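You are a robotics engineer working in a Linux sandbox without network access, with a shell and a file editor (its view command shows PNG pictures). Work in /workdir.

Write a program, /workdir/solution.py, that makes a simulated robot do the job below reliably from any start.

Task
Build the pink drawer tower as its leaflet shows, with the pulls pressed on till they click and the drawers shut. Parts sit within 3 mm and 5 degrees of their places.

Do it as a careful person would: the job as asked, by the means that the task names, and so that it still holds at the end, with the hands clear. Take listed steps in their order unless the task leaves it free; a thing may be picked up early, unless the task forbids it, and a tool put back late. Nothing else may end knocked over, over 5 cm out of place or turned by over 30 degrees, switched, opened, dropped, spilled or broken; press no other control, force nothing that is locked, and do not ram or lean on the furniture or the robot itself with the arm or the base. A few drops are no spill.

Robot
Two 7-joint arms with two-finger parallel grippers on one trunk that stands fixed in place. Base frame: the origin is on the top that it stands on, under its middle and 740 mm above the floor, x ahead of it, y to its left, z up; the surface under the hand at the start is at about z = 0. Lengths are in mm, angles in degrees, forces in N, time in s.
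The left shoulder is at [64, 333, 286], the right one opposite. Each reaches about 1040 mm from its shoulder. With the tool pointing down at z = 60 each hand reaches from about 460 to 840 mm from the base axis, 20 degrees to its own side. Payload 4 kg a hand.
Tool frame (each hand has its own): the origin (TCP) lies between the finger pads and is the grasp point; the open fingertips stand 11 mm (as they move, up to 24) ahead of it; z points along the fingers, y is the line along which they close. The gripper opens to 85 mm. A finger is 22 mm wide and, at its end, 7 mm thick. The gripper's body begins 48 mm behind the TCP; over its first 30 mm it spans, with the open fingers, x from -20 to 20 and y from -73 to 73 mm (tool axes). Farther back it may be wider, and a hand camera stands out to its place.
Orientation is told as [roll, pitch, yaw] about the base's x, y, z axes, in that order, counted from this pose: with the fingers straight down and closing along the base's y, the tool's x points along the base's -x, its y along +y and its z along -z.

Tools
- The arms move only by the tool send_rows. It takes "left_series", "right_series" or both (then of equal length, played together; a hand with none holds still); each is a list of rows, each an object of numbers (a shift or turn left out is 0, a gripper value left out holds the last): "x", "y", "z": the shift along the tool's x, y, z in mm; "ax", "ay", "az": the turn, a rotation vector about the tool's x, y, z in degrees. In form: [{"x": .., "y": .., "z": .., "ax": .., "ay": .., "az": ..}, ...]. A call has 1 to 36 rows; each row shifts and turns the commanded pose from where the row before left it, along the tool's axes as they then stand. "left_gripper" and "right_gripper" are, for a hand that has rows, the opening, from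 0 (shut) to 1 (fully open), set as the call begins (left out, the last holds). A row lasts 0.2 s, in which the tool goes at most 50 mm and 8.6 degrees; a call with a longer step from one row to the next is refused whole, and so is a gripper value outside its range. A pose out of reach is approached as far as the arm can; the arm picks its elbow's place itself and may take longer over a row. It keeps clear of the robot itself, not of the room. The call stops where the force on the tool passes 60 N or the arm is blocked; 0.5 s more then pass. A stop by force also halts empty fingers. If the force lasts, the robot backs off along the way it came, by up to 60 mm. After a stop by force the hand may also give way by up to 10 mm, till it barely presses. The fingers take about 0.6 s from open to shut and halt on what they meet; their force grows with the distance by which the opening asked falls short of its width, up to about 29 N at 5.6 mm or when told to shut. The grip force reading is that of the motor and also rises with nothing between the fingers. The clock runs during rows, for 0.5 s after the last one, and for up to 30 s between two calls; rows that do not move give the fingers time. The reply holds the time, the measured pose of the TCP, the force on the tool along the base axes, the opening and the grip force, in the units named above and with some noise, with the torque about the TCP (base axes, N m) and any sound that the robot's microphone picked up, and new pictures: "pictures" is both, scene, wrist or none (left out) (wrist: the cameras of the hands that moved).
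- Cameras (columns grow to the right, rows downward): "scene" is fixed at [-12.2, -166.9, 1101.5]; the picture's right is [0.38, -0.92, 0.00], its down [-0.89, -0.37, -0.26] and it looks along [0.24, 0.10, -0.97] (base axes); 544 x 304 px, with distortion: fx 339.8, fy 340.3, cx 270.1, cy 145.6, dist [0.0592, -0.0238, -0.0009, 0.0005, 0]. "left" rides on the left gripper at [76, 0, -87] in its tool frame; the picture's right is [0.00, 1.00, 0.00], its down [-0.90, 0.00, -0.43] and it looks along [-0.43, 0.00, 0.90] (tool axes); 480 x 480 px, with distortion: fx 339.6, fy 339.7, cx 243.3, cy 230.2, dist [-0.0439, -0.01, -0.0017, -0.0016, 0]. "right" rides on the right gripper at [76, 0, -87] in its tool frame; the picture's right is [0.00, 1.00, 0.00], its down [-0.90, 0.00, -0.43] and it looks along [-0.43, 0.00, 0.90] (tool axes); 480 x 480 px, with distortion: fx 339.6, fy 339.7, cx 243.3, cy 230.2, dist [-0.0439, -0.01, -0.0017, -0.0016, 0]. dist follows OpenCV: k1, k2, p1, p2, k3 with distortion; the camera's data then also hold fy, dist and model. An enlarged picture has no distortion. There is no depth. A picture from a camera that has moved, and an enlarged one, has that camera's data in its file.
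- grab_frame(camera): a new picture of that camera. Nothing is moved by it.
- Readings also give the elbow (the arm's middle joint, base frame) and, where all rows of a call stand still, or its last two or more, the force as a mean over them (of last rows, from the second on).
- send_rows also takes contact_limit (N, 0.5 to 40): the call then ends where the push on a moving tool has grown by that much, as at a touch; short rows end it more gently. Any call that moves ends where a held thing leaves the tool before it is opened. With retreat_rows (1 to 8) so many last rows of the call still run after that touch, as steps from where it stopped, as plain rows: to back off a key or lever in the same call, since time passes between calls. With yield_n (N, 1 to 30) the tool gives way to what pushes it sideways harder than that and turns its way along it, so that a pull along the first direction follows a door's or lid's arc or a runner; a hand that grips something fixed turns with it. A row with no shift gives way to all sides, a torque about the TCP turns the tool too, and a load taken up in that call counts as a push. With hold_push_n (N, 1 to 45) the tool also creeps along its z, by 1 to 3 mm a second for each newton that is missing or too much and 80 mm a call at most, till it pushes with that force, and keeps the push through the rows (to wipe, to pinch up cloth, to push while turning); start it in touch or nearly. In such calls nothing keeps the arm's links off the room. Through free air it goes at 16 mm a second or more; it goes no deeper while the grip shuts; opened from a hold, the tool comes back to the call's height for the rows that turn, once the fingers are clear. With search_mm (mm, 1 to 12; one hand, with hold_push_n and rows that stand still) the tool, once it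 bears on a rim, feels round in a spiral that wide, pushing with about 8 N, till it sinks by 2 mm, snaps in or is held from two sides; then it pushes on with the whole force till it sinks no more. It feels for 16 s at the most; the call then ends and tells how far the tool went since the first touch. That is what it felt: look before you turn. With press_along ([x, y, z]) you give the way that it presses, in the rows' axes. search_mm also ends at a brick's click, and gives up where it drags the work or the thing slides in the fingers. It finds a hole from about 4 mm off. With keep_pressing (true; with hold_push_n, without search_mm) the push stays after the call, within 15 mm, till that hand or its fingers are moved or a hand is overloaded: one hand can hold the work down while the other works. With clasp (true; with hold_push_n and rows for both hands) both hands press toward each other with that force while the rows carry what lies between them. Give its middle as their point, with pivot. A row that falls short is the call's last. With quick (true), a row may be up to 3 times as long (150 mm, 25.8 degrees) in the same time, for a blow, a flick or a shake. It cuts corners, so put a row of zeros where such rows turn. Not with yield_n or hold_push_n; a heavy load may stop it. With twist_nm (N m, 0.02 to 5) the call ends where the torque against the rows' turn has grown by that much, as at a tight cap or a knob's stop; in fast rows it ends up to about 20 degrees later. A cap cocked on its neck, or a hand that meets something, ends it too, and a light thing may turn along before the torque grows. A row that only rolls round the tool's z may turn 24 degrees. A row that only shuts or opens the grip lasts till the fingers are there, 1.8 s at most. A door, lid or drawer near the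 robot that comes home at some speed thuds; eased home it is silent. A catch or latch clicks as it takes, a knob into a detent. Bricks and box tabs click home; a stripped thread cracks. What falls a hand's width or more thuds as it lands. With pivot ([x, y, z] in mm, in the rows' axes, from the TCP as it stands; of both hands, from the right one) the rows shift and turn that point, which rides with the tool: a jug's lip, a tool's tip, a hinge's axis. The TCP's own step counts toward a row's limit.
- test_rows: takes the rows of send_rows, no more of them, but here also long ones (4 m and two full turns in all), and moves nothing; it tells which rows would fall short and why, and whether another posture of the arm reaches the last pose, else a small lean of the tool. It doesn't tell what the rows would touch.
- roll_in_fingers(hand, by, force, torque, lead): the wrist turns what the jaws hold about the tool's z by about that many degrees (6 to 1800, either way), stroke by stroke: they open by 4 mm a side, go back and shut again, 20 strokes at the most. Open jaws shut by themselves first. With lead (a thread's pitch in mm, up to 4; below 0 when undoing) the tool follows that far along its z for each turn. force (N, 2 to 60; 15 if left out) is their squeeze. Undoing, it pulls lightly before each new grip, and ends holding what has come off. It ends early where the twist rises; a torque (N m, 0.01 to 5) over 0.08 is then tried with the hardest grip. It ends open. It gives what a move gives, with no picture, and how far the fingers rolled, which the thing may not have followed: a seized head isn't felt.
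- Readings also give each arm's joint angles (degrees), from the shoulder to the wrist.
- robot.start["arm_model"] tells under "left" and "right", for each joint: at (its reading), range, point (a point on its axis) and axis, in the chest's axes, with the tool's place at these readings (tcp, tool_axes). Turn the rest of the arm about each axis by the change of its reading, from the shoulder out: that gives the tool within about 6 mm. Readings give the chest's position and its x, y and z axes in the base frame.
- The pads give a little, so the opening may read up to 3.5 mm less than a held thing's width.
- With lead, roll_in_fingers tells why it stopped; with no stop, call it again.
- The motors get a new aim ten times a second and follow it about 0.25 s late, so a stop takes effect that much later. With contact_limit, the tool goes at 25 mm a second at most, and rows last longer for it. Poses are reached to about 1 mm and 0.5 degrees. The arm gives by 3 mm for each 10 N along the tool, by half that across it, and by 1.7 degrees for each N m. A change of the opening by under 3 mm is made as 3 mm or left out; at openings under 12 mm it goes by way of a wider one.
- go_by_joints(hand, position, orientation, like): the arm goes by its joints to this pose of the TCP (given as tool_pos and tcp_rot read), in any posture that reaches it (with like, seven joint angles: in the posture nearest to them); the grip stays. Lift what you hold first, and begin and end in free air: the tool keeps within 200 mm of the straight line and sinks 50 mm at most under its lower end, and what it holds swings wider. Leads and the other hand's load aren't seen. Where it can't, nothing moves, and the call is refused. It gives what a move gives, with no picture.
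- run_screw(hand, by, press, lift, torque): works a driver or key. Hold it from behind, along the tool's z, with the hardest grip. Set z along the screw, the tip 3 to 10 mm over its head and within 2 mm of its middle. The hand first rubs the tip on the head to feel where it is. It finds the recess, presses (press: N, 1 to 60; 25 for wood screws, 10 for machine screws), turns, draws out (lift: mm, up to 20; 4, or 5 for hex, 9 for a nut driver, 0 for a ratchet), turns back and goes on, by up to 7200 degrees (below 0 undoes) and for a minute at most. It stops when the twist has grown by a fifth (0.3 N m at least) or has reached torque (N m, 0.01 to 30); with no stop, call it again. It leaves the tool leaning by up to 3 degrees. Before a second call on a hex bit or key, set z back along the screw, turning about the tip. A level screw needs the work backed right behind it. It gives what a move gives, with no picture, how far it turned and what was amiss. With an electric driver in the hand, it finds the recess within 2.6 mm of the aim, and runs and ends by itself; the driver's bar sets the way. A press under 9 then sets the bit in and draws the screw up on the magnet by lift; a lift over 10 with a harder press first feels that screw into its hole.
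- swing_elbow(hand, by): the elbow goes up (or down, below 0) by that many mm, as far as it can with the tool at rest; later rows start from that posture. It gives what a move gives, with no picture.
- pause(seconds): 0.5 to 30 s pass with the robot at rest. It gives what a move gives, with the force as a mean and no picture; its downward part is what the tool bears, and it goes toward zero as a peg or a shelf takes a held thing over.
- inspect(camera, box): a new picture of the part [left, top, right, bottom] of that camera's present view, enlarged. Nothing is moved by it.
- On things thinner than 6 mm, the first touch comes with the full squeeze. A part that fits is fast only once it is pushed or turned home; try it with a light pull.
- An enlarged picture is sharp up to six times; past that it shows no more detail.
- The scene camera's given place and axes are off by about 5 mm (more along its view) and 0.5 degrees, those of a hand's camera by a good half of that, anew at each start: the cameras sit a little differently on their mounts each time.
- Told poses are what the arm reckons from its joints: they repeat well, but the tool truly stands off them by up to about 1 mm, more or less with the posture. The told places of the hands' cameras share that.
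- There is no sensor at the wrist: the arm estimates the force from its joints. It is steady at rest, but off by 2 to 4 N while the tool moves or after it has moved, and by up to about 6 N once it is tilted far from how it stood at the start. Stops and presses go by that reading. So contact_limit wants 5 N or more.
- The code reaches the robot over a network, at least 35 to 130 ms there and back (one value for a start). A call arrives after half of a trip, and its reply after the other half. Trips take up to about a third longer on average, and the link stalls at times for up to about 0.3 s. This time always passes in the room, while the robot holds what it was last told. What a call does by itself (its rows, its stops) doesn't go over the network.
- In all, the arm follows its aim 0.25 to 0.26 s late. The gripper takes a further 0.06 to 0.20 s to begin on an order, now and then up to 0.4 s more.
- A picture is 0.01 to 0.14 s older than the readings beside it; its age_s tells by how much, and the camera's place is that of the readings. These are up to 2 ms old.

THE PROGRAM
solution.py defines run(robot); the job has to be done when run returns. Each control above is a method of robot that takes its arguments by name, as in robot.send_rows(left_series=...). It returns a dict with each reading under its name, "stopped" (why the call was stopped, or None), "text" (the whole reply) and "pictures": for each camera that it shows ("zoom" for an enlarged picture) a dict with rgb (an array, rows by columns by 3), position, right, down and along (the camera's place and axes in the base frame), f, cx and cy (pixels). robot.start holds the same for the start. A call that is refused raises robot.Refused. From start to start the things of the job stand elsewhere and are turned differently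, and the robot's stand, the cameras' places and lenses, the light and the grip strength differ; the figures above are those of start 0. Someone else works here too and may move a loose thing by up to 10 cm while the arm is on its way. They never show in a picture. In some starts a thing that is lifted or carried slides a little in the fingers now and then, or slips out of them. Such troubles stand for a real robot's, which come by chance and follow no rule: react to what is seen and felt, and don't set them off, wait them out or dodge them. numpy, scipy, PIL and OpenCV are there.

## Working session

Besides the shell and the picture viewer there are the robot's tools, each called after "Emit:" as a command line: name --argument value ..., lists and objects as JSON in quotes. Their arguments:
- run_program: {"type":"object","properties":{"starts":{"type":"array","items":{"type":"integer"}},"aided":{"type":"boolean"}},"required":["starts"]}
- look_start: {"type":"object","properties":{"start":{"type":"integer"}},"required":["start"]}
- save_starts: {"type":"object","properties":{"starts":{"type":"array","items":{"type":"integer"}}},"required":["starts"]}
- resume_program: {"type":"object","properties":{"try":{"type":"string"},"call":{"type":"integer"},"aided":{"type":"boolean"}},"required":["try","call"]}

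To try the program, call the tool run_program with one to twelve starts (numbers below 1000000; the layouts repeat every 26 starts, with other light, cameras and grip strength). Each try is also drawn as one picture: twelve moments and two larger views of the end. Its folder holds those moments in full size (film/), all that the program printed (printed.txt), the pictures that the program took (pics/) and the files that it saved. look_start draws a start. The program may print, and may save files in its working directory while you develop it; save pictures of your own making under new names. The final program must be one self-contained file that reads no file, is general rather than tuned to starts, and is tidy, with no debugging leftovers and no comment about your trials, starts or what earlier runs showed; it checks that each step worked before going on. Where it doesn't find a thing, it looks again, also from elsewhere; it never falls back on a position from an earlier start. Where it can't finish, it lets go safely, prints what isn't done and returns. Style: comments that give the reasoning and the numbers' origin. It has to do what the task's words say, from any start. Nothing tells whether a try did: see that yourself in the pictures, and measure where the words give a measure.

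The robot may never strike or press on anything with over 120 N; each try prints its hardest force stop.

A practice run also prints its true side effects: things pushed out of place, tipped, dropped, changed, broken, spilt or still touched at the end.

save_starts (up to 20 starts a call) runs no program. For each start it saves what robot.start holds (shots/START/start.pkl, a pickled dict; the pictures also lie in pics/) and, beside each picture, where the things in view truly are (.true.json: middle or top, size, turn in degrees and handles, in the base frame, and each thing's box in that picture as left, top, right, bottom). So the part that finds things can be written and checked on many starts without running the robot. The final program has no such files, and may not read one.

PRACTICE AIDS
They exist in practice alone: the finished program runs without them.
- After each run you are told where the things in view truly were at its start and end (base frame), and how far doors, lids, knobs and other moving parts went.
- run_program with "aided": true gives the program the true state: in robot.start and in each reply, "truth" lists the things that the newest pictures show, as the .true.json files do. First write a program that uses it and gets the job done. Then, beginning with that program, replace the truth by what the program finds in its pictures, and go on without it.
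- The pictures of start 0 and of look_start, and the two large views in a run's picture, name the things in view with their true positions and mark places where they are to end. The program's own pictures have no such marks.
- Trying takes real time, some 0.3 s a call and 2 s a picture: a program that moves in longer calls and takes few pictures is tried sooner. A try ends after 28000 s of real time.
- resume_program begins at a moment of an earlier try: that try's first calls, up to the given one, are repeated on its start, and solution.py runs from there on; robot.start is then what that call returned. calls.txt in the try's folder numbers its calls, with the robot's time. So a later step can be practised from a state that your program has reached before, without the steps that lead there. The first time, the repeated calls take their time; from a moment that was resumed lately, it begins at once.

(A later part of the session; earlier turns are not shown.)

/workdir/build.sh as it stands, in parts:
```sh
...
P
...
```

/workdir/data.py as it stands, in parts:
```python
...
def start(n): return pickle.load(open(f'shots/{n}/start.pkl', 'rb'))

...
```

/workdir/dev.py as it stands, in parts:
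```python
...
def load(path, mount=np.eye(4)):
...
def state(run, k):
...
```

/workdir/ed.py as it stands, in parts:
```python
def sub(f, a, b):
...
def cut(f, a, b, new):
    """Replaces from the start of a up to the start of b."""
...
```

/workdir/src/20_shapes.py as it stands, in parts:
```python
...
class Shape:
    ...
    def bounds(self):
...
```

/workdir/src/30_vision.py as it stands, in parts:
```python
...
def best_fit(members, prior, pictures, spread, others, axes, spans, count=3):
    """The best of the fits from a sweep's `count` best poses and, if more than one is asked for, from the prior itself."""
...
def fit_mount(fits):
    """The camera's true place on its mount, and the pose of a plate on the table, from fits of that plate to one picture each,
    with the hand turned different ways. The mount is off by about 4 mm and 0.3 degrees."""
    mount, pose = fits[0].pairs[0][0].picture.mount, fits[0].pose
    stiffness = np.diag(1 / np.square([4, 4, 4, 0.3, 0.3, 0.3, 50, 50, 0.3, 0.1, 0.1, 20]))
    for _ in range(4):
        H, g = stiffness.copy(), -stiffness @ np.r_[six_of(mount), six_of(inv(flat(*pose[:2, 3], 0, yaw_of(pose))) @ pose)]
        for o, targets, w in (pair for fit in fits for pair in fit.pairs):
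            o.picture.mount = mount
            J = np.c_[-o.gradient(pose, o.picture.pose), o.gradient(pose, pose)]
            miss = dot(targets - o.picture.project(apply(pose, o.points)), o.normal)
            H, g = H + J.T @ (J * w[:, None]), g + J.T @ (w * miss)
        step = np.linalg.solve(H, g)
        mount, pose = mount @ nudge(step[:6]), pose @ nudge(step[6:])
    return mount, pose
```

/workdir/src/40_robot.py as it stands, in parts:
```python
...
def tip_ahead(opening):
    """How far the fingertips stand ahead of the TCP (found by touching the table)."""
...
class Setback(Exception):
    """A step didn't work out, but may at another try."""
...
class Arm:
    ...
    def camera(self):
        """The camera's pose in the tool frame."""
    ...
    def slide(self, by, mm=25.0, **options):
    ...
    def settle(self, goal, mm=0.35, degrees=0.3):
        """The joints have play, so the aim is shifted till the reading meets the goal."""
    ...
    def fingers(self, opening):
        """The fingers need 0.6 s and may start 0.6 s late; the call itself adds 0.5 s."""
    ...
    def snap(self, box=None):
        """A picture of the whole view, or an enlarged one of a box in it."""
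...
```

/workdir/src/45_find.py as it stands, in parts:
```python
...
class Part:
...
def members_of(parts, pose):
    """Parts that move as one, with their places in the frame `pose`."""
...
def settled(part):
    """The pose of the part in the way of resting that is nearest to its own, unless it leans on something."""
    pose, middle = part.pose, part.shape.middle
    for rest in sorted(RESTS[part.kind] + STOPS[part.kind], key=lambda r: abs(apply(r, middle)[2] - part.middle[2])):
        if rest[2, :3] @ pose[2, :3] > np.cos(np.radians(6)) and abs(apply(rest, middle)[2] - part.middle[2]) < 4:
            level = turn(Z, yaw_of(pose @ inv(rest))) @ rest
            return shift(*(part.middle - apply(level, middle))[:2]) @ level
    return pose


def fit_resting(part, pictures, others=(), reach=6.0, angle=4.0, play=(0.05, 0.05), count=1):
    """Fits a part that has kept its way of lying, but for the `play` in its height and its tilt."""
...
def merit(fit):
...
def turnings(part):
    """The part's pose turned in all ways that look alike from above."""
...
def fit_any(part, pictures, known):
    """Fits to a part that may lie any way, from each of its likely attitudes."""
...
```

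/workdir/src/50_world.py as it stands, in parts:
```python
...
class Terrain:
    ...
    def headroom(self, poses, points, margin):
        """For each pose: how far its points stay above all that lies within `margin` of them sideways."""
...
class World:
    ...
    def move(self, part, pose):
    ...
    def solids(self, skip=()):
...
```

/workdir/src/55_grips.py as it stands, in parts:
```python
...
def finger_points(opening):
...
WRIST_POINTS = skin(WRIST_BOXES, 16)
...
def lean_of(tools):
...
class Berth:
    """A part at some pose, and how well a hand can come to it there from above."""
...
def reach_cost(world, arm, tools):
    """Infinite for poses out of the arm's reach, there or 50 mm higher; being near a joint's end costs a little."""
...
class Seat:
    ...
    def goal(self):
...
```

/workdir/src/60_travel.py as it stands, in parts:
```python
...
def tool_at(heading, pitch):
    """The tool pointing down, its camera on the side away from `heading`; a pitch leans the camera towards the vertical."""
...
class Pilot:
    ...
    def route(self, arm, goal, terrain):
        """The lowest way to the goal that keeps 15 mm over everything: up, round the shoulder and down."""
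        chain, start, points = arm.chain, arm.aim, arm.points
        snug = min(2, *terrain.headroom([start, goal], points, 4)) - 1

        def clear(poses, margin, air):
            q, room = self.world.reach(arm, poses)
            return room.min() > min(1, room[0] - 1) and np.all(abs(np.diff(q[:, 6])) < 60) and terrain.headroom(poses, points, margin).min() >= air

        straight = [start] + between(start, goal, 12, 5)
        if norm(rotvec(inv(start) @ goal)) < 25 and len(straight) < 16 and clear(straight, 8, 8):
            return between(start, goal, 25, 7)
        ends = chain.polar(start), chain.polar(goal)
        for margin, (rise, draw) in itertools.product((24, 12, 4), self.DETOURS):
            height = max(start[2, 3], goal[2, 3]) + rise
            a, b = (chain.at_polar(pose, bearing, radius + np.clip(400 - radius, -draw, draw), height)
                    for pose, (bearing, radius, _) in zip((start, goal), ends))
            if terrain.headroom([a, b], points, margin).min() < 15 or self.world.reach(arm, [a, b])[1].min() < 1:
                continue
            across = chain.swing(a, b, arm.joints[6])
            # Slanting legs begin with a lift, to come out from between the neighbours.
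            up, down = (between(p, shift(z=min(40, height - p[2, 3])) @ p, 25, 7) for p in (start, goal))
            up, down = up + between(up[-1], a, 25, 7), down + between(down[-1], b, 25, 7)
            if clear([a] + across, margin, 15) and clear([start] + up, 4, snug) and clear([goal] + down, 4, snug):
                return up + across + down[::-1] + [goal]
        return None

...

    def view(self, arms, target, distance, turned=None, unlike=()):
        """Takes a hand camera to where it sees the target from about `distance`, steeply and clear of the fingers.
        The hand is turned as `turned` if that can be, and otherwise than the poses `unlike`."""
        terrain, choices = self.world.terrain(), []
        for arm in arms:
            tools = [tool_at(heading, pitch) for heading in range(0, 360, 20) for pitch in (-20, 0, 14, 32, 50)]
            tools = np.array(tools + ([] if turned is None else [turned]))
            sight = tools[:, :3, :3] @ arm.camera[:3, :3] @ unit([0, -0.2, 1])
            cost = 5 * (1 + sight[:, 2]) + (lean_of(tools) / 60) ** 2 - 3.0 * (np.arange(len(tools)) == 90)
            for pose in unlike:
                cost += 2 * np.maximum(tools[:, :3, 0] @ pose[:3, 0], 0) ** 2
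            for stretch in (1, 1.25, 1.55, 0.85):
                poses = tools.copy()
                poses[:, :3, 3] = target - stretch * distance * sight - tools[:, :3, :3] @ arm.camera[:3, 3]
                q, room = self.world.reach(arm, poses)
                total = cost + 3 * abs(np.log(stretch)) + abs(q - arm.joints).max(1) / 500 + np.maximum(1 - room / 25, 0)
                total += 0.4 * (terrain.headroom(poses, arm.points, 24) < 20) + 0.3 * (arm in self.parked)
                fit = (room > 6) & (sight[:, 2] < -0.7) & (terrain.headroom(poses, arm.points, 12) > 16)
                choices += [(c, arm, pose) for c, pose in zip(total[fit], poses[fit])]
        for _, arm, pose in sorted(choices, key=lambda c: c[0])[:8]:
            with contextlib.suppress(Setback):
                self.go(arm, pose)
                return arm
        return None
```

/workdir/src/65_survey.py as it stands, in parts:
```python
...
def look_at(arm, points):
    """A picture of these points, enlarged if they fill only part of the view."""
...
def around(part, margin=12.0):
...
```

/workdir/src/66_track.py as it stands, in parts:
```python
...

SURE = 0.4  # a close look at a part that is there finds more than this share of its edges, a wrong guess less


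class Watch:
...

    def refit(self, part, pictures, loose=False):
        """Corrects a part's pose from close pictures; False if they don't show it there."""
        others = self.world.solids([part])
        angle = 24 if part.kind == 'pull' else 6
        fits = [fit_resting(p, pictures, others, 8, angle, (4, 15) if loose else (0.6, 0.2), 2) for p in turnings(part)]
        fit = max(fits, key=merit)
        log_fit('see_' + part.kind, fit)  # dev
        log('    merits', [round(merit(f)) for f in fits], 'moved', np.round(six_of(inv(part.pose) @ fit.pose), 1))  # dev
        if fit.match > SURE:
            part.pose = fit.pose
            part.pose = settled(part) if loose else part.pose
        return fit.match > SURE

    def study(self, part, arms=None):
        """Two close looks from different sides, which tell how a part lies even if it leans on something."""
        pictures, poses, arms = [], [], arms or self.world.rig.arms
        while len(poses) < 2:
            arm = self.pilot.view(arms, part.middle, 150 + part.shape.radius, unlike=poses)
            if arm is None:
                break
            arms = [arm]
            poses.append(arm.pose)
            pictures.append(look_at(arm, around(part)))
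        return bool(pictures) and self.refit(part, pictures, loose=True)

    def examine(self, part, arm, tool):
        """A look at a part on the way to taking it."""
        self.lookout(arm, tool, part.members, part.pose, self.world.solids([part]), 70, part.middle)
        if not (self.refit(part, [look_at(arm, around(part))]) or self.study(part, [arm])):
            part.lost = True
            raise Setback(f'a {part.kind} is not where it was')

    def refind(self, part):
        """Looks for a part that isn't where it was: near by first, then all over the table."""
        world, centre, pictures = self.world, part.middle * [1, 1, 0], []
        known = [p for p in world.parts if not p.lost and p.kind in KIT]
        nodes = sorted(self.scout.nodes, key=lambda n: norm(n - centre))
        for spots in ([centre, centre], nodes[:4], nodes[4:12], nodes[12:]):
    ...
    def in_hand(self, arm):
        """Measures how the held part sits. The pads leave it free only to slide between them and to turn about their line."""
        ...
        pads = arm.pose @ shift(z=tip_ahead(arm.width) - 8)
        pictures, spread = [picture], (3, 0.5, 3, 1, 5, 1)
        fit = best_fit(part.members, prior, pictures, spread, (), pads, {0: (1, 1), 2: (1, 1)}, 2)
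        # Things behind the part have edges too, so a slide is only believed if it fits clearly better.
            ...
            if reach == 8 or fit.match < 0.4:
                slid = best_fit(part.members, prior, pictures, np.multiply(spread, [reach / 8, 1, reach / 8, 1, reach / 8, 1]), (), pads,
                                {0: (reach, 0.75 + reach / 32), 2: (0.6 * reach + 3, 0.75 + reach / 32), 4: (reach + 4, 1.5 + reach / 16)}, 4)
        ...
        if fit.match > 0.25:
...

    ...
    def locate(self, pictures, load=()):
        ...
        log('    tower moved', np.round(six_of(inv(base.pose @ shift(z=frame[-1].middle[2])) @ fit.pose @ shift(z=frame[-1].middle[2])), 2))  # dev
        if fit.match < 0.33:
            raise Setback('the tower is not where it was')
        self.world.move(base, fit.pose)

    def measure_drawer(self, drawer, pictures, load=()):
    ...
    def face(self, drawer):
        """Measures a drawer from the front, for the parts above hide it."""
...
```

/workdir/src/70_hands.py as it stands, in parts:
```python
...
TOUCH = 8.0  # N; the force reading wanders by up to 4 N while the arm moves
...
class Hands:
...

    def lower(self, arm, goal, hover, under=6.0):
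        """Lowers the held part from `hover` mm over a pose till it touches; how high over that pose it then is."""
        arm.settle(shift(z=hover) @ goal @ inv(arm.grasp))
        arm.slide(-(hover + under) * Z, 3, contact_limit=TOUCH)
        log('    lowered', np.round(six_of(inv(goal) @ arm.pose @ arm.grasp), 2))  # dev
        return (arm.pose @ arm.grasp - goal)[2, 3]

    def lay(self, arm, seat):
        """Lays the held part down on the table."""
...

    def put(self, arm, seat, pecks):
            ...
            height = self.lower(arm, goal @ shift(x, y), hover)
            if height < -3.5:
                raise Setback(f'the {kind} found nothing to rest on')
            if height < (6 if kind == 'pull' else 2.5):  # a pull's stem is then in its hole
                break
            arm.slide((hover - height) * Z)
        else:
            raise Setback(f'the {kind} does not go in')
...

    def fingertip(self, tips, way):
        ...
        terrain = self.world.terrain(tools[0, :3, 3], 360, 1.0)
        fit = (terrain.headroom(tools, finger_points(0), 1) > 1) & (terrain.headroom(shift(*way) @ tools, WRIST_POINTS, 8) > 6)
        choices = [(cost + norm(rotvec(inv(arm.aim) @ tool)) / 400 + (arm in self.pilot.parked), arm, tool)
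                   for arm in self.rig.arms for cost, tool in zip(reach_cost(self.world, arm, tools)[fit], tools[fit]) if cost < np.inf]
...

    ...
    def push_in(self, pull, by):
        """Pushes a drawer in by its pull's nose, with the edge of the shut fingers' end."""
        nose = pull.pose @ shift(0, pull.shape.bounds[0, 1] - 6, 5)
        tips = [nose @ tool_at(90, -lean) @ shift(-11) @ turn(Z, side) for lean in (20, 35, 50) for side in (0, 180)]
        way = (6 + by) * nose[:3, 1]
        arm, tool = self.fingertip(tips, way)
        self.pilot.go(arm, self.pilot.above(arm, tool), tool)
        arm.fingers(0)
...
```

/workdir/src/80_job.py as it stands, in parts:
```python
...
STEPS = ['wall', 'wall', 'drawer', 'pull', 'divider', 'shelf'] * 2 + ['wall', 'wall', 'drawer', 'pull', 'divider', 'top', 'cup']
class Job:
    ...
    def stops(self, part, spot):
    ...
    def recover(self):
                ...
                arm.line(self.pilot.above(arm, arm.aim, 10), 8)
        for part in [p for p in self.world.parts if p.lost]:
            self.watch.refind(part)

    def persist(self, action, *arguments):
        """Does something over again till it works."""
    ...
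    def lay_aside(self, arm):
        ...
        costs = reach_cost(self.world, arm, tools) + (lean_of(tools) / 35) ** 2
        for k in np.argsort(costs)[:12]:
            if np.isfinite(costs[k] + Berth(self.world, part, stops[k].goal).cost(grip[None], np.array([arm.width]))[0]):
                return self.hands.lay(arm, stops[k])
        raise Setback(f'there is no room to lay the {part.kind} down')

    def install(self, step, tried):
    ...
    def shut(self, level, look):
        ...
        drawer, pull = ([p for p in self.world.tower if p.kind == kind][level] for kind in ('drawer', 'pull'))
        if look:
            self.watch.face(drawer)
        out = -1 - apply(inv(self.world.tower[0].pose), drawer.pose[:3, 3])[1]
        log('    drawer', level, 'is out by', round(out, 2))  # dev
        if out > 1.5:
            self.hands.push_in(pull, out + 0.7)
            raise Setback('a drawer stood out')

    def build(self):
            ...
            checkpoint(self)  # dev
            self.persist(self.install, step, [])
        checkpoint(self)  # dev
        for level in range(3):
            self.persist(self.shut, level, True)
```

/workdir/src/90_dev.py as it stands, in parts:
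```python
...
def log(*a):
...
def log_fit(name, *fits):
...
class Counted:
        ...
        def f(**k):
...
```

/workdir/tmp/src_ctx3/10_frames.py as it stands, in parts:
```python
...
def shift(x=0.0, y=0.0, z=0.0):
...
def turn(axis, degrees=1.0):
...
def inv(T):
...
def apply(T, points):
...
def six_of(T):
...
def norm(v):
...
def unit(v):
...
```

```bash
cd /workdir && cat ed.py dev.py t19.py sm && ls runs | tail -12
```

```text
def sub(f, a, b):
    import glob
    f = glob.glob(f'/workdir/src/{f}*')[0]
    s = open(f).read(); assert s.count(a) == 1, (f, a, s.count(a)); open(f, 'w').write(s.replace(a, b))
def cut(f, a, b, new):
    """Replaces from the start of a up to the start of b."""
    import glob
    f = glob.glob(f'/workdir/src/{f}*')[0]
    s = open(f).read(); assert s.count(a) == 1, (f, a, s.count(a)); i = s.index(a); j = s.index(b, i + 1) if b else len(s)
    open(f, 'w').write(s[:i] + new + s[j:])
import json, glob, cv2, numpy as np, os
import solution as S
def load(path, mount=np.eye(4)):
    d = json.load(open(path[:-4] + '.json')); d['rgb'] = cv2.imread(path)[:, :, ::-1].copy()
    return S.Picture(d, mount)
def overlay(pic, members, pose, others=(), k=2, img=None):
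    im = cv2.resize(pic.rgb[:, :, ::-1], None, fx=k, fy=k, interpolation=cv2.INTER_CUBIC) if img is None else img
    o = S.Outline(members, pose, pic, others)
    if len(o.uv):
        off, tr, _ = S.pull_of_edges(o, 1.0)
        for uv, t in zip(o.uv, tr):
            cv2.circle(im, tuple(np.round(((uv + .5) * k - .5)*8).astype(int)), 8, (0, 255, 0) if t > 0.35 else (255, 80, 0), -1, cv2.LINE_AA, 3)
    return im
def one(kind): return [(S.SHAPES[kind], np.eye(4))]
def state(run, k):
    import pickle, zlib
    d = glob.glob(f'runs/{run}*')[0]; st = pickle.load(open(f'{d}/ck{k:02d}.pkl', 'rb'))
    class R: pass
    r = R(); r.start = pickle.loads(zlib.decompress(open(d + '/start.z', 'rb').read())); r.Refused = KeyError
    job = S.Job(r); w = job.world
    w.parts = [S.Part(*p) for p in st['parts']]; w.tower = [w.parts[i] for i in st['tower']]; w.relief.heights = st['heights']
    for a, (m, aim, _) in zip(job.rig.arms, st['arms']): a.mount, a.aim, a.told_camera = m, aim, r.start['told'][a.name]
    return job
def shot(job, run, name, side=1, opening=20):
    arm = job.rig.arms[side]; p = load(glob.glob(f'runs/{run}*/pics/{name}*.png')[0], arm.mount)
    p.blinds = [(p.told @ S.inv(arm.told_camera), S.finger_boxes(opening))]; return p
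np.set_printoptions(suppress=True, linewidth=200, precision=2)
class Rec: pass
def fits(run, names=None):
    """The Fit inputs that a run logged."""
    import pickle
    d = glob.glob(f'runs/{run}*')[0]
    metas = [(f[:-5] + '.png', json.load(open(f))) for f in sorted(glob.glob(d + '/pics/*.json')) if 'true' not in f]
    key = np.array([m['position'] + m['along'] + [m['f']] for _, m in metas])
    out, fh = [], open(d + '/fits.pkl', 'rb')
    while True:
        try: n, name, members, prior, pics, spread, others, axes, spans, pose = pickle.load(fh)
        except EOFError: break
        if names and not name.startswith(names): continue
        r = Rec(); r.n, r.name, r.kinds, r.prior, r.spread, r.others, r.axes, r.spans, r.pose, r.run = n, name, members, prior, spread, others, axes, spans, pose, run
        r.pics = []
        for told, f, mount, blinds, arm in pics:
            k = np.argmin(abs(key - np.r_[told[:3, 3], told[:3, 2], f[0]]) @ [1, 1, 1, 100, 100, 100, 1])
            r.pics.append((metas[k][0], mount, blinds)); r.arm = arm
        out.append(r)
    return out
def pictures(r):
    out = []
    for f, mount, blinds in r.pics:
        p = load(f, mount); p.blinds = []
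        for pose, boxes in blinds:
            if len(boxes) == 13 and hasattr(S, 'finger_blinds'): boxes = S.finger_blinds(2 * boxes[6, 0, 1])
            p.blinds.append((pose, boxes))
        out.append(p)
    return out
def members(r): return [(S.SHAPES[k], T) for k, T in r.kinds]
def draw(fit, k=1.5):
    ims = []
    for o, targets, w in fit.pairs:
        im = cv2.resize(o.picture.rgb[:, :, ::-1], None, fx=k, fy=k, interpolation=cv2.INTER_CUBIC)
        for uv, t in zip(o.uv, w / o.firmness):
            cv2.circle(im, tuple(np.round(((uv + .5) * k - .5) * 8).astype(int)), 7, (0, 255, 0) if t > 0.3 else (255, 80, 0), -1, cv2.LINE_AA, 3)
        ims.append(im)
    return ims
from dev import *
import sys, time
ims=[]
for spec in sys.argv[1:]:
    run, ns = spec.split(':'); job = state(run, 1)
    for r in fits(run, 'see_'):
        if str(r.n) not in ns.split(','): continue
        part = S.Part(r.kinds[0][0], r.prior); known = [p for p in job.world.parts if S.norm(p.middle-part.middle) > 12]
        pics = pictures(r); t=time.time()
        fs = sorted(S.fit_any(part, pics, known), key=lambda f: -f.merit)
        print(run, r.n, f'{time.time()-t:.1f}s', [(round(f.merit), round(float(f.match),2), round(S.norm(S.rotvec(S.inv(fs[0].pose)@f.pose)))) for f in fs], 'up', fs[0].pose[2,:3], 'low', S.apply(fs[0].pose, part.shape.edges[:,:3])[:,2].min().round(1))
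        ims += [cv2.resize(i[120:600,120:600], (360,360)) for i in draw(fs[0])]
while len(ims)%4: ims.append(0*ims[0])
cv2.imwrite('tmp/m.png', np.vstack([np.hstack(ims[i:i+4]) for i in range(0,len(ims),4)]))
#!/bin/bash
# sm run [from [to]] : one line per step
f=$(ls -d /workdir/runs/$1* | head -1)/log.txt
python3 - "$f" "${2:-0}" "${3:-99}" <<'P'
import sys, re
k = 0; out = ['']; a, b = int(sys.argv[2]), int(sys.argv[3])
def nums(s): return [float(x) for x in re.findall(r'-?\d+\.?\d*', s.replace('np.float64', ''))]
for line in open(sys.argv[1]):
    t = line[line.find(']') + 1:].strip()
    if t.startswith('=== checkpoint'):
        k = int(t.split()[2]); out.append(f'{k}:' if a <= k <= b else ''); continue
    if not a <= k <= b: continue
    w = t.split()
    if t.startswith('PLAN'): s = f"{w[1]} {'L' if 'left' in w else 'R'} w{w[w.index('width')+1]} c{w[w.index('cost')+1]}" + (' STOP' if 'STOP' in w else '')
    elif t.startswith('fit f'): s = f"{w[2].split('_')[0][:2]}{w[4][1:]}" + (f'({w[1]})' if float(w[4]) < 0.4 else '')
    elif t.startswith('lowered'): s = 'v%.0f' % nums(t)[2]
    elif t.startswith('slid'): v = nums(t); s = ('SLID' + str([round(x) for x in v[:6]])).replace(' ', '') if max(map(abs, v[:6])) > 2.5 else ''
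    elif t.startswith('tower moved'): v = nums(t); s = ('TM' + str([round(v[i], 1) for i in (0, 1, 2, 5)])).replace(' ', '') if max(map(abs, v)) > 1.5 else ''
    elif t.startswith('CHECK'): v = nums(t); s = ('CK' + str([round(x, 1) for x in v])).replace(' ', '') if max(map(abs, v)) > 1.8 else 'ok'
    elif t.startswith('SETBACK'): s = '<' + t[8:60] + '>'
    elif t.startswith('TEXT'): s = '"' + t[5:70] + '"'
    elif t.startswith(('pressed', 'refound', 'drawer 0', 'drawer 1', 'drawer 2', 'found', 'NOTE')): s = re.sub(r' +', ' ', t)[:100]
    elif t.startswith('.') and 'STOP' in t and 'changed by as much' not in t: s = '!' + t[t.find('STOP') + 5:][:70] + '!'
    elif not line.startswith('[') and 'Error' in line: s = line.strip()
    else: s = ''
    if s: out[-1] += ' ' + s
for o in out:
    if o: print(o[:int(__import__('os').environ.get('W', 420))])
P
014_start18
015_start21
016_start21
017_start21
018_start21
019_start21
020_start27
020_start34
021_start28
021_start36
021_start41
021_start44
```

```bash
cd /workdir && cat > e1.py <<'E'
from ed import *
# --- view with slant, travel height
sub('60', '''    def view(self, arms, target, distance, turned=None, unlike=()):
        """Takes a hand camera to where it sees the target from about `distance`, steeply and clear of the fingers.
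        The hand is turned as `turned` if that can be, and otherwise than the poses `unlike`."""''',
'''    def view(self, arms, target, distance, turned=None, unlike=(), slant=0.0):
        """Takes a hand camera to where it sees the target clear of the fingers, from about `distance` and `slant` degrees
        off the vertical. The hand is turned as `turned` if that can be, and otherwise than the poses `unlike`."""''')
sub('60', '''for pitch in (-20, 0, 14, 32, 50)]
            tools = np.array(tools + ([] if turned is None else [turned]))
            sight = tools[:, :3, :3] @ arm.camera[:3, :3] @ unit([0, -0.2, 1])
            cost = 5 * (1 + sight[:, 2]) + (lean_of(tools) / 60) ** 2 - 3.0 * (np.arange(len(tools)) == 90)
            for pose in unlike:
                cost += 2 * np.maximum(tools[:, :3, 0] @ pose[:3, 0], 0) ** 2
''', '''for pitch in (-20, -8, 2, 14, 32, 50)]
            bonus = [0] * len(tools) + [3] * (turned is not None)
            tools = np.array(tools + [turned] * (turned is not None))
            sight = tools[:, :3, :3] @ arm.camera[:3, :3] @ unit([0, -0.2, 1])
            cost = 2.5 * (np.arccos(np.clip(-sight[:, 2], -1, 1)) - np.radians(slant)) ** 2 + (lean_of(tools) / 60) ** 2 - bonus
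            for pose in unlike:
                cost += np.maximum(tools[:, :3, 0] @ pose[:3, 0] + 0.4, 0) ** 2
''')
sub('60', '''        """The lowest way to the goal that keeps 15 mm over everything: up, round the shoulder and down."""''',
'''        """The lowest way to the goal that keeps 15 mm over everything: up, round the shoulder and down.
        A long way also keeps 70 mm over the table, for someone may have moved a part into it."""''')
sub('60', '''        for margin, (rise, draw) in itertools.product((24, 12, 4), self.DETOURS):
            height = max(start[2, 3], goal[2, 3]) + rise
''', '''        least = max(pose[2, 3] + max(0, 70 - apply(pose, points)[:, 2].min()) for pose in (start, goal))
        for margin, (rise, draw) in itertools.product((24, 12, 4), self.DETOURS):
            height = least + rise
''')

# --- study
cut('66', '    def refit(self', '    def examine(self', '''    def refit(self, part, pictures, loose=False):
        """The best fit of close pictures to a part that lies as it did, or nearly so if it is `loose`."""
        others = self.world.solids([part])
        angle = 24 if part.kind == 'pull' else 6
        fits = [fit_resting(p, pictures, others, 8, angle, (4, 15) if loose else (0.6, 0.2), 2) for p in turnings(part)]
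        fit = max(fits, key=merit)
        log_fit('see_' + part.kind, fit)  # dev
        log('    merits', [round(merit(f)) for f in fits], 'moved', np.round(six_of(inv(part.pose) @ fit.pose), 1))  # dev
        return fit

    def study(self, part, arms=None):
        """Two close looks from different sides, which tell how a part lies even if it leans on something or has fallen over."""
        pictures, poses, arms = [], [], arms or self.world.rig.arms
        while len(poses) < 2:
            arm = self.pilot.view(arms, part.middle, 150 + part.shape.radius, unlike=poses, slant=18)
            if arm is None:
                break
            arms = [arm]
            poses.append(arm.pose)
            pictures.append(look_at(arm, around(part)))
        if not pictures:
            return False
        fit = self.refit(part, pictures, loose=True)
        if fit.match < CLEAR:
            known = [p for p in self.world.loose + self.world.tower if p is not part]
            odd = [f for f in fit_any(part, pictures, known) if apply(f.pose, part.shape.hull)[:, 2].min() > -8]
            odd = max(odd, key=lambda f: f.merit * (1 + 0.1 * f.pose[2, 2]), default=fit)
            if odd is not fit:  # dev
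                log_fit('any_' + part.kind, odd)  # dev
                log('    NOTE any', round(fit.merit), round(odd.merit), np.round(odd.pose[2], 2), round(apply(odd.pose, part.shape.hull)[:, 2].min(), 1))  # dev
            fit = odd if odd.merit > 1.2 * fit.merit and odd.match > fit.match else fit
        if fit.match > SURE:
            part.pose = fit.pose
            part.pose = settled(part)
        return fit.match > SURE

''')
sub('66', '''        if not (self.refit(part, [look_at(arm, around(part))]) or self.study(part, [arm])):
''', '''        fit = self.refit(part, [look_at(arm, around(part))])
        if fit.match > SURE:
            part.pose = fit.pose
        elif not self.study(part, [arm]):
''')
sub('66', '''SURE = 0.4  # a close look at a part that is there finds more than this share of its edges, a wrong guess less
''', '''# The share of a part's edges that a close look finds: over SURE if it is there, and over CLEAR only if it also lies as supposed.
SURE, CLEAR = 0.4, 0.58
''')
sub('45', '''            return shift(*(part.middle - apply(level, middle))[:2]) @ level
    return pose
''', '''            return shift(*(part.middle - apply(level, middle))[:2]) @ level
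    lowest = apply(pose, part.shape.hull)[:, 2].min()
    return shift(z=-lowest * (lowest < 3)) @ pose
''')

# --- in hand with occluders
sub('66', '''        pictures, spread = [picture], (3, 0.5, 3, 1, 5, 1)
        fit = best_fit(part.members, prior, pictures, spread, (), pads, {0: (1, 1), 2: (1, 1)}, 2)''',
'''        pictures, spread, others = [picture], (3, 0.5, 3, 1, 5, 1), self.world.solids()
        fit = best_fit(part.members, prior, pictures, spread, others, pads, {0: (1, 1), 2: (1, 1)}, 2)''')
sub('66', '''[reach / 8, 1, reach / 8, 1, reach / 8, 1]), (), pads,''', '''[reach / 8, 1, reach / 8, 1, reach / 8, 1]), others, pads,''')

# --- tower refind
sub('66', '''        if fit.match < 0.33:
            raise Setback('the tower is not where it was')
        self.world.move(base, fit.pose)
''', '''        base.lost = fit.match < 0.33
        if base.lost:
            raise Setback('the tower is not where it was')
        self.world.move(base, fit.pose)

    def refind_tower(self):
        """Looks for the tower up to 12 cm and 45 degrees from where it stood."""
        world, base, frame = self.world, self.world.tower[0], self.frame()
        spot = frame[-1].middle
        arm = self.pilot.view([a for a in world.rig.arms if not a.held], spot, 330)
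        if arm is None:
            raise Setback('the tower is out of sight')
        members, pictures = members_of(frame, base.pose), [arm.snap()]
        loose = [p for p in world.loose if p.shape.colour == 'pink']
        fits = [best_fit(members, base.pose @ turn(Z, yaw), pictures, (150, 150, 1, 0.25, 0.25, 30), (), shift(*spot),
                         {0: (120, 4), 1: (120, 4), 5: (5, 5)}, 3) for yaw in range(-45, 46, 15)]
        fit = max((f for f in fits if not any(map(Part('base', f.pose).overlaps, loose))), key=merit, default=None)
        if fit is None or fit.match < SURE:
            raise Setback('the tower is nowhere to be seen')
        log_fit('tower', fit)  # dev
        log('    NOTE tower refound', np.round(six_of(inv(base.pose) @ fit.pose), 1))  # dev
        world.move(base, fit.pose)
        base.lost = False
''')
sub('80', '''        for part in [p for p in self.world.parts if p.lost]:
            self.watch.refind(part)
''', '''        if self.world.tower[0].lost:
            self.watch.refind_tower()
        for part in [p for p in self.world.parts if p.lost]:
            self.watch.refind(part)
''')

# --- put
cut('70', '    def lower(self', '    def lay(self', '''    def lower(self, arm, goal, hover, under=6.0):
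        """Lowers the held part from `hover` mm over a pose till it touches; how high over that pose it then is."""
        arm.settle(shift(z=hover) @ goal @ inv(arm.grasp))
        arm.slide(-(hover + under) * Z, 3, contact_limit=TOUCH)
        log('    lowered', np.round(six_of(inv(goal) @ arm.pose @ arm.grasp), 2))  # dev
        return (arm.pose @ arm.grasp - goal)[2, 3]

''')
sub('70', '''            if height < -3.5:
                raise Setback(f'the {kind} found nothing to rest on')
            if height < (6 if kind == 'pull' else 2.5):  # a pull's stem is then in its hole
                break
            arm.slide((hover - height) * Z)
''', '''            # A part that lands on something with one corner turns in the pads at less force than the arm can feel.
            self.watch.in_hand(arm)
            miss = six_of(inv(goal) @ arm.pose @ arm.grasp)
            if miss[2] < -3.5 or norm(miss[3:]) > 6:
                raise Setback(f'the {kind} has turned in the fingers or found nothing to rest on')
            if miss[2] < (6 if kind == 'pull' else 2.5) and norm(miss[3:]) < 3:  # a pull's stem is then in its hole
                break
            arm.slide((hover - height) * Z)
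''')

# --- lay aside
sub('80', '''        for k in np.argsort(costs)[:12]:
            if np.isfinite(costs[k] + Berth(self.world, part, stops[k].goal).cost(grip[None], np.array([arm.width]))[0]):
                return self.hands.lay(arm, stops[k])
        raise Setback(f'there is no room to lay the {part.kind} down')
''', '''        best = [k for k in np.argsort(costs)[:12] if np.isfinite(costs[k])]
        if not best:
            raise Setback(f'there is no room to lay the {part.kind} down')
        cramped = [np.isinf(Berth(self.world, part, stops[k].goal).cost(grip[None], np.array([arm.width]))[0]) for k in best]
        self.hands.lay(arm, stops[best[np.argmin(cramped)]])
        part.lost = not self.watch.study(part)
''')

# --- shut
sub('80', '''        if look:
            self.watch.face(drawer)
        out = -1 - apply(inv(self.world.tower[0].pose), drawer.pose[:3, 3])[1]
        log('    drawer', level, 'is out by', round(out, 2))  # dev
        if out > 1.5:
            self.hands.push_in(pull, out + 0.7)
            raise Setback('a drawer stood out')
''', '''        for _ in range(4):
            if look:
                self.watch.face(drawer)
            out = -1 - apply(inv(self.world.tower[0].pose), drawer.pose[:3, 3])[1]
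            log('    drawer', level, 'is out by', round(out, 2))  # dev
            if out < (2.3 if look else 1.5):  # from the front the measure is a millimetre less sure than from above
                return
            self.hands.push_in(pull, out + 0.7)
            look = True
        raise Setback('a drawer does not shut')
''')
sub('80', '''            self.persist(self.install, step, [])
''', '''            self.persist(self.install, step, [])
            if STEPS[step] == 'divider':
                self.persist(self.shut, step // 6, False)
''')
E
python3 e1.py && ./build.sh && cat > t20.py <<'E'
from dev import *
import pickle
job = state('021_start44', 20); w = job.world
st = pickle.load(open(glob.glob('runs/021_start44*')[0] + '/ck20.pkl', 'rb'))
for level in range(3):
    pull = [p for p in w.tower if p.kind == 'pull'][level]
    nose = pull.pose @ S.shift(0, pull.shape.bounds[0, 1] - 6, 5)
    tips = [nose @ S.tool_at(90, -lean) @ S.shift(-11) @ S.turn(S.Z, side) for lean in (20, 35, 50) for side in (0, 180)]
    tools = np.array(tips) @ S.shift(z=-S.tip_ahead(0))
    terrain = w.terrain(tools[0, :3, 3], 360, 1.0)
    print(level, np.round(S.apply(S.inv(w.tower[0].pose), tools[:, :3, 3])), terrain.headroom(tools, S.finger_points(0), 1), terrain.headroom(tools, S.WRIST_POINTS, 8), [S.reach_cost(w, a, tools) for a in job.rig.arms])
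print(S.six_of(w.tower[0].pose))
E
python3 t20.py
```

```text
0 [[ -1. -81.  54.]
 [ -1. -81.  54.]
 [ -1. -88.  54.]
 [ -1. -88.  54.]
 [ -1. -94.  52.]
 [ -1. -94.  52.]] [-87.02 -87.02 -85.32 -85.32 -81.1  -81.1 ] [-243.58  -98.08 -288.26 -199.45 -323.03 -258.57] [array([inf, inf, inf, inf, inf, inf]), array([0., 0., 0., 0., 0., 0.])]
1 [[ -1. -81.  96.]
 [ -1. -81.  96.]
 [ -1. -88.  96.]
 [ -1. -88.  96.]
 [ -1. -94.  94.]
 [ -1. -94.  94.]] [-45.05 -45.05 -43.35 -43.35 -41.93 -41.93] [-201.59  -56.08 -246.26 -157.45 -281.02 -216.57] [array([inf, inf, inf, inf, inf, inf]), array([0., 0., 0., 0., 0., 0.])]
2 [[  0. -80. 138.]
 [  0. -80. 138.]
 [ -0. -87. 138.]
 [ -0. -87. 138.]
 [ -0. -94. 136.]
 [ -0. -94. 136.]] [-3.   -3.   -1.3  -1.3   0.12  0.12] [-159.57  -14.07 -204.25 -115.45 -239.02 -165.29] [array([inf, inf, inf, inf, inf, inf]), array([0., 0., 0., 0., 0., 0.])]
[318.94 270.14  -0.27  -0.04   0.08 -92.13]
```

```bash
cd /workdir && cat >> t20.py <<'E'
t = w.terrain((300, 200), 300, 1.0); h = t.heights
v = np.interp(h, [0, 12, 50, 100, 300, 2000], [0, 50, 110, 160, 225, 255]).astype(np.uint8)
cv2.imwrite('tmp/a.png', cv2.applyColorMap(np.ascontiguousarray(v.T[::-1, ::-1]), cv2.COLORMAP_TURBO))
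E
python3 t20.py >/dev/null; ls runs/021_start44 runs/021_start44/film | head -40 | tr '\n' ' '; python3 mont.py tmp/m.png 2 600 tmp/a.png $(ls runs/021_start44/pics/*scene*.png | sed -n 2p)
```

```text
runs/021_start44: calls.txt ck01.pkl ck02.pkl ck03.pkl ck04.pkl ck05.pkl ck06.pkl ck07.pkl ck08.pkl ck09.pkl ck10.pkl ck11.pkl ck12.pkl ck13.pkl ck14.pkl ck15.pkl ck16.pkl ck17.pkl ck18.pkl ck19.pkl ck20.pkl f001_see_base0.jpg f001_see_base1.jpg f002_see_pull0.jpg f002_see_pull1.jpg f003_see_pull0.jpg f003_see_pull1.jpg f004_see_pull0.jpg f004_see_pull1.jpg f005_see_wall0.jpg f006_hand_wall0.jpg f007_tower0.jpg f008_tower0.jpg f009_check_wall0.jpg f010_see_wall0.jpg f011_hand_wall0.jpg f012_tower0.jpg f013_tower0.jpg f014_check_wall0.jpg 
```

View /workdir/tmp/m.png

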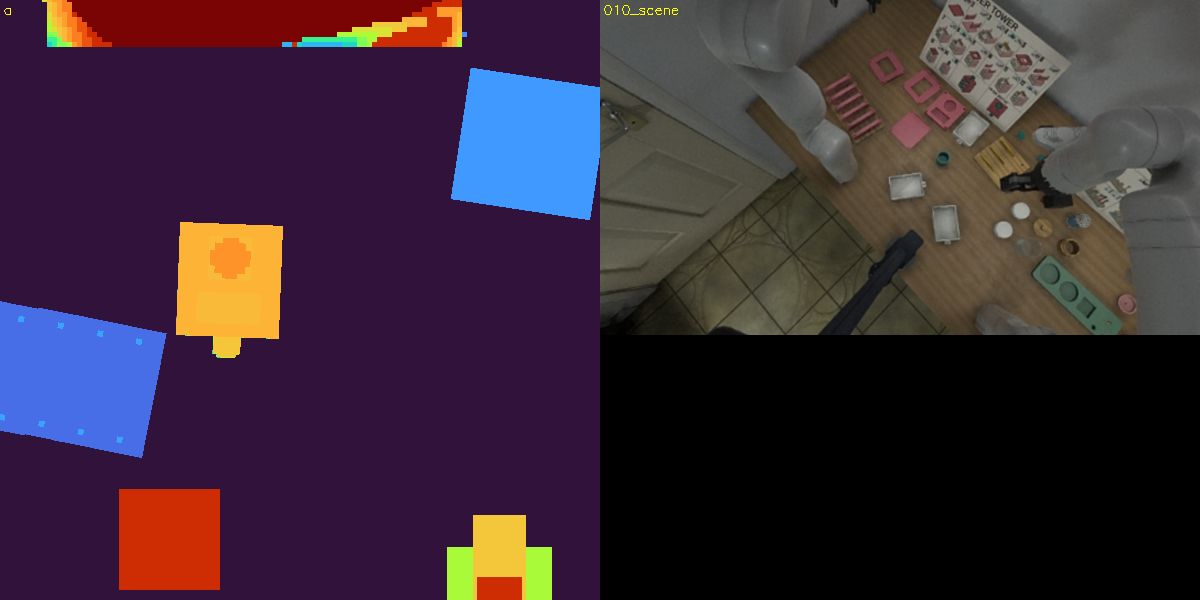

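```bash
cd /workdir && cat > e2.py <<'E'
from ed import *
sub('70', '''        nose = pull.pose @ shift(0, pull.shape.bounds[0, 1] - 6, 5)
        tips = [nose @ tool_at(90, -lean) @ shift(-11) @ turn(Z, side) for lean in (20, 35, 50) for side in (0, 180)]
        way = (6 + by) * nose[:3, 1]
''', '''        nose = pull.pose @ shift(0, pull.shape.bounds[0, 1] - 6, 5)
        tips = [nose @ shift(y=-7.5 * abs(np.sin(np.radians(yaw)))) @ tool_at(90 + yaw, -lean) @ shift(11) @ turn(Z, side)
                for lean in (12, 22, 35, 50) for yaw in (0, -35, 35) for side in (0, 180)]
        way = (6 + by) * nose[:3, 1]
''')
sub('70', '''        fit = (terrain.headroom(tools, finger_points(0), 1) > 1) & (terrain.headroom(shift(*way) @ tools, WRIST_POINTS, 8) > 6)
''', '''        fit = terrain.headroom(tools, finger_points(0), 1) > 1
        fit &= np.minimum(*(terrain.headroom(shift(*at) @ tools, WRIST_POINTS, 8) for at in (0 * way, way))) > 6
''')
E
python3 e2.py && ./build.sh && cat > t20.py <<'E'
from dev import *
job = state('021_start44', 20); w = job.world
for level in range(3):
    pull = [p for p in w.tower if p.kind == 'pull'][level]
    nose = pull.pose @ S.shift(0, pull.shape.bounds[0, 1] - 6, 5)
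    tips = [nose @ S.shift(y=-7.5 * abs(np.sin(np.radians(yaw)))) @ S.tool_at(90 + yaw, -lean) @ S.shift(11) @ S.turn(S.Z, side)
                for lean in (12, 22, 35, 50) for yaw in (0, -35, 35) for side in (0, 180)]
    tools = np.array(tips) @ S.shift(z=-S.tip_ahead(0))
    terrain = w.terrain(tools[0, :3, 3], 360, 1.0)
    print(level, terrain.headroom(tools, S.finger_points(0), 1).round(), terrain.headroom(tools, S.WRIST_POINTS, 8).round(), sep='\n')
E
python3 t20.py
```

```text
0
[  23.   23.   23.   23.   23.   23.   20.   20.   20.   20.   20.   20.   15.   15.   15.   15.   15.   15.   11.   11. -275. -275.   11.   11.]
[-245.  -28. -232.  -88.   16.   -5. -268. -182. -268. -182.   82.    2. -301. -231. -301. -231.   49.   36. -340. -285. -340. -276.   10.   56.]
1
[  65.   65.   65.   65.   65.   65.   62.   62.   62.   62.   62.   62.   57.   57.   57.   57.   57.   57.   53.   53. -233. -233.   53.   53.]
[-203.   14. -190.  -46.   58.   36. -226. -140. -226. -140.  124.   44. -259. -189. -259. -189.   91.   78. -298. -243. -298. -234.   52.   98.]
2
[ 107.  107.  107.  107.  107.  107.  104.  104.  104.  104.  104.  104.   99.   99.   99.   99.   99.   99.   95.   95. -191. -191.   95.   95.]
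[-161.   56. -148.   11.  100.   79. -184.  -84. -184.  -98.  166.   86. -217. -147. -217. -147.  133.  120. -256. -201. -256. -191.   94.  140.]
```

Emit:
run_program --starts '[53,54,48,50]'

```text
start 53: the program ran to its end; ended at 757 s after 361 calls; force stops 0; side effects: none; picture: runs/022_start53/film.png
truly, at the start (base frame, mm): tower base middle [220.0, -59.0, 9.0], turned 142.0 degrees; side wall middle [206.0, 65.0, 33.0], turned -101.0 degrees; side wall middle [214.0, 104.0, 33.0], turned -101.0 degrees; tower drawer middle [267.0, -190.0, 15.0], turned -89.0 degrees; drawer divider middle [395.0, -318.0, 17.0], turned -88.0 degrees; tower shelf middle [443.0, 85.0, 9.0], turned -101.0 degrees; side wall middle [221.0, 144.0, 33.0], turned -101.0 degrees; side wall middle [229.0, 183.0, 33.0], turned -101.0 degrees; tower drawer middle [235.0, -295.0, 15.0], turned 100.0 degrees; drawer divider middle [439.0, -316.0, 17.0], turned -88.0 degrees; tower shelf middle [480.0, 279.0, 9.0], turned -93.0 degrees; side wall middle [237.0, 222.0, 33.0], turned -101.0 degrees; side wall middle [244.0, 261.0, 33.0], turned -101.0 degrees; tower drawer middle [467.0, -203.0, 15.0], turned -81.0 degrees; drawer divider middle [483.0, -315.0, 17.0], turned -88.0 degrees; tower top middle [406.0, -50.0, 8.0], turned -99.0 degrees
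truly, at the end (base frame, mm): side wall middle [255.0, -87.0, 34.0], turned -38.0 degrees; side wall middle [184.0, -32.0, 34.0], turned -38.0 degrees; tower drawer middle [224.0, -54.0, 24.0], turned 142.0 degrees; tower shelf middle [219.0, -60.0, 52.0], turned 142.0 degrees; side wall middle [255.0, -88.0, 76.0], turned -38.0 degrees; side wall middle [184.0, -32.0, 76.0], turned -38.0 degrees; drawer divider middle [439.0, -316.0, 17.0], turned -88.0 degrees; tower shelf middle [480.0, 279.0, 9.0], turned -93.0 degrees; side wall middle [237.0, 222.0, 33.0], turned -101.0 degrees; side wall middle [244.0, 261.0, 33.0], turned -101.0 degrees; tower drawer middle [224.0, -55.0, 66.0], turned 142.0 degrees; drawer divider middle [483.0, -315.0, 17.0], turned -88.0 degrees; tower top middle [406.0, -50.0, 8.0], turned -99.0 degrees; brush cup middle [213.0, -422.0, 24.0], turned 84.0 degrees; drawer pull middle [261.0, -7.0, 25.0], turned 142.0 degrees; drawer pull middle [395.0, -424.0, 8.0], turned 48.0 degrees
tion.py", line 2309, in build
    self.persist(self.install, step, [])
    ~~~~~~~~~~~~^^^^^^^^^^^^^^^^^^^^^^^^
  File "solution.py", line 2245, in persist
    raise reason
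  File "solution.py", line 2241, in persist
    return action(*arguments)
  File "solution.py", line 2269, in install
    plan = self.choose(STEPS[step], seats, tried)
  File "solution.py", line 2221, in choose
    raise Setback(f'no {kind} can be brought to its place')
<run_path>.Setback: no pull can be brought to its place

start 54: the program ran to its end; ended at 1285 s after 674 calls; force stops 0; side effects: none; picture: runs/022_start54/film.png
truly, at the start (base frame, mm): tower base middle [285.0, -65.0, 9.0], turned -149.0 degrees; side wall middle [304.0, 53.0, 33.0], turned -82.0 degrees; side wall middle [299.0, 92.0, 33.0], turned -82.0 degrees; tower drawer middle [289.0, -199.0, 15.0], turned -90.0 degrees; drawer divider middle [411.0, -324.0, 17.0], turned -90.0 degrees; tower shelf middle [469.0, 104.0, 9.0], turned 89.0 degrees; side wall middle [294.0, 132.0, 33.0], turned -82.0 degrees; side wall middle [288.0, 172.0, 33.0], turned -82.0 degrees; tower drawer middle [305.0, -297.0, 15.0], turned -89.0 degrees; drawer divider middle [455.0, -324.0, 17.0], turned -90.0 degrees; tower shelf middle [531.0, 272.0, 9.0], turned -98.0 degrees; side wall middle [283.0, 211.0, 33.0], turned -82.0 degrees; side wall middle [278.0, 251.0, 33.0], turned -82.0 degrees; tower drawer middle [440.0, -186.0, 15.0], turned -164.0 degrees; drawer divider middle [499.0, -324.0, 17.0], turned -90.0 degrees; tower top middle [463.0, -36.0, 8.0], turned -100.0 degrees
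truly, at the end (base frame, mm): tower base middle [288.0, -67.0, 9.0], turned -151.0 degrees; side wall middle [249.0, -89.0, 34.0], turned 29.0 degrees; tower shelf middle [289.0, -67.0, 52.0], turned -151.0 degrees; side wall middle [328.0, -46.0, 76.0], turned 29.0 degrees; side wall middle [249.0, -89.0, 76.0], turned 29.0 degrees; tower drawer middle [286.0, -62.0, 108.0], turned -151.0 degrees; drawer divider middle [287.0, -67.0, 68.0], turned 28.0 degrees; tower shelf middle [289.0, -68.0, 94.0], turned -151.0 degrees; side wall middle [328.0, -46.0, 118.0], turned 29.0 degrees; side wall middle [249.0, -89.0, 118.0], turned -151.0 degrees; tower drawer middle [284.0, -62.0, 66.0], turned -151.0 degrees; tower top middle [463.0, -36.0, 8.0], turned -100.0 degrees; brush cup middle [178.0, -309.0, 24.0], turned -137.0 degrees; drawer pull middle [256.0, -9.0, 25.0], turned -152.0 degrees; drawer pull middle [256.0, -10.0, 67.0], turned -151.0 degrees; peg board middle [291.0, 151.0, 7.0], turned -83.0 degrees
tion.py", line 2309, in build
    self.persist(self.install, step, [])
    ~~~~~~~~~~~~^^^^^^^^^^^^^^^^^^^^^^^^
  File "solution.py", line 2245, in persist
    raise reason
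  File "solution.py", line 2241, in persist
    return action(*arguments)
  File "solution.py", line 2269, in install
    plan = self.choose(STEPS[step], seats, tried)
  File "solution.py", line 2221, in choose
    raise Setback(f'no {kind} can be brought to its place')
<run_path>.Setback: no pull can be brought to its place

start 48: the program ran to its end; ended at 1480 s after 757 calls; force stops 0; side effects: none; picture: runs/022_start48/film.png
truly, at the start (base frame, mm): tower base middle [288.0, -39.0, 9.0], turned -137.0 degrees; side wall middle [191.0, 85.0, 33.0], turned -99.0 degrees; side wall middle [197.0, 124.0, 33.0], turned -99.0 degrees; tower drawer middle [290.0, -177.0, 15.0], turned -82.0 degrees; drawer divider middle [411.0, -324.0, 17.0], turned -90.0 degrees; tower shelf middle [468.0, 108.0, 9.0], turned 96.0 degrees; side wall middle [203.0, 164.0, 33.0], turned -99.0 degrees; side wall middle [210.0, 203.0, 33.0], turned -99.0 degrees; tower drawer middle [205.0, -302.0, 15.0], turned 73.0 degrees; drawer divider middle [455.0, -324.0, 17.0], turned -90.0 degrees; tower shelf middle [414.0, 255.0, 9.0], turned -62.0 degrees; side wall middle [216.0, 243.0, 33.0], turned -99.0 degrees; side wall middle [222.0, 282.0, 33.0], turned -99.0 degrees; tower drawer middle [462.0, -168.0, 15.0], turned 8.0 degrees; drawer divider middle [499.0, -324.0, 17.0], turned -90.0 degrees; tower top middle [461.0, -27.0, 8.0], turned -81.0 degrees
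truly, at the end (base frame, mm): tower base middle [289.0, -38.0, 9.0], turned -137.0 degrees; side wall middle [322.0, -8.0, 34.0], turned 43.0 degrees; side wall middle [256.0, -69.0, 34.0], turned 43.0 degrees; tower drawer middle [285.0, -32.0, 24.0], turned -137.0 degrees; tower shelf middle [289.0, -38.0, 52.0], turned -137.0 degrees; side wall middle [322.0, -7.0, 76.0], turned 43.0 degrees; side wall middle [256.0, -69.0, 76.0], turned 43.0 degrees; tower drawer middle [284.0, -32.0, 108.0], turned -137.0 degrees; tower shelf middle [289.0, -38.0, 94.0], turned -137.0 degrees; side wall middle [322.0, -7.0, 118.0], turned 43.0 degrees; side wall middle [154.0, -161.0, 6.0], turned 39.0 degrees; tower drawer middle [285.0, -33.0, 66.0], turned -137.0 degrees; tower top middle [289.0, -38.0, 133.0], turned -137.0 degrees; brush cup middle [304.0, -55.0, 154.0], turned 114.0 degrees; drawer pull middle [244.0, 11.0, 109.0], turned -138.0 degrees; drawer pull middle [244.0, 12.0, 25.0], turned -137.0 degrees

start 50: the program ran to its end; ended at 1267 s after 580 calls; force stops 0; side effects: none; picture: runs/022_start50/film.png
truly, at the start (base frame, mm): tower base middle [326.0, 26.0, 9.0], turned -92.0 degrees; side wall middle [183.0, 34.0, 33.0], turned -89.0 degrees; side wall middle [183.0, 74.0, 33.0], turned -89.0 degrees; tower drawer middle [235.0, -156.0, 15.0], turned 142.0 degrees; drawer divider middle [411.0, -324.0, 17.0], turned -90.0 degrees; tower shelf middle [402.0, 166.0, 9.0], turned -96.0 degrees; side wall middle [182.0, 114.0, 33.0], turned -89.0 degrees; side wall middle [181.0, 154.0, 33.0], turned -89.0 degrees; tower drawer middle [180.0, -323.0, 15.0], turned 165.0 degrees; drawer divider middle [455.0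, -324.0, 17.0], turned -90.0 degrees; tower shelf middle [483.0, 317.0, 9.0], turned -137.0 degrees; side wall middle [181.0, 194.0, 33.0], turned -89.0 degrees; side wall middle [180.0, 234.0, 33.0], turned -89.0 degrees; tower drawer middle [387.0, -178.0, 15.0], turned -76.0 degrees; drawer divider middle [499.0, -324.0, 17.0], turned -90.0 degrees; tower top middle [462.0, -50.0, 8.0], turned -96.0 degrees
truly, at the end (base frame, mm): tower drawer middle [320.0, 26.0, 108.0], turned -91.0 degrees; tower shelf middle [327.0, 25.0, 94.0], turned -92.0 degrees; side wall middle [329.0, 70.0, 118.0], turned 88.0 degrees; side wall middle [326.0, -20.0, 118.0], turned 88.0 degrees; tower drawer middle [319.0, 27.0, 66.0], turned -92.0 degrees; drawer divider middle [499.0, -324.0, 17.0], turned -90.0 degrees; tower top middle [462.0, -50.0, 8.0], turned -96.0 degrees; brush cup middle [316.0, -390.0, 24.0], turned 96.0 degrees; drawer pull middle [259.0, 29.0, 67.0], turned -92.0 degrees; drawer pull middle [528.0, -405.0, 9.0], turned 0.0 degrees; peg board middle [182.0, 134.0, 7.0], turned -89.0 degrees; tower leaflet middle [644.0, -60.0, 133.0], turned -90.0 degrees; cotton pad stack middle [370.0, -480.0, 15.0], turned -90.0 degrees; cotton pad stack middle [285.0, -480.0, 15.0], turned -90.0 degrees; pad tube middle [290.0, -560.0, 39.0], turned -90.0 degrees; slotted board middle [455.0, -350.0, 6.0], turned -90.0 degrees
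tion.py", line 2309, in build
    self.persist(self.install, step, [])
    ~~~~~~~~~~~~^^^^^^^^^^^^^^^^^^^^^^^^
  File "solution.py", line 2245, in persist
    raise reason
  File "solution.py", line 2241, in persist
    return action(*arguments)
  File "solution.py", line 2269, in install
    plan = self.choose(STEPS[step], seats, tried)
  File "solution.py", line 2221, in choose
    raise Setback(f'no {kind} can be brought to its place')
<run_path>.Setback: no pull can be brought to its place
```

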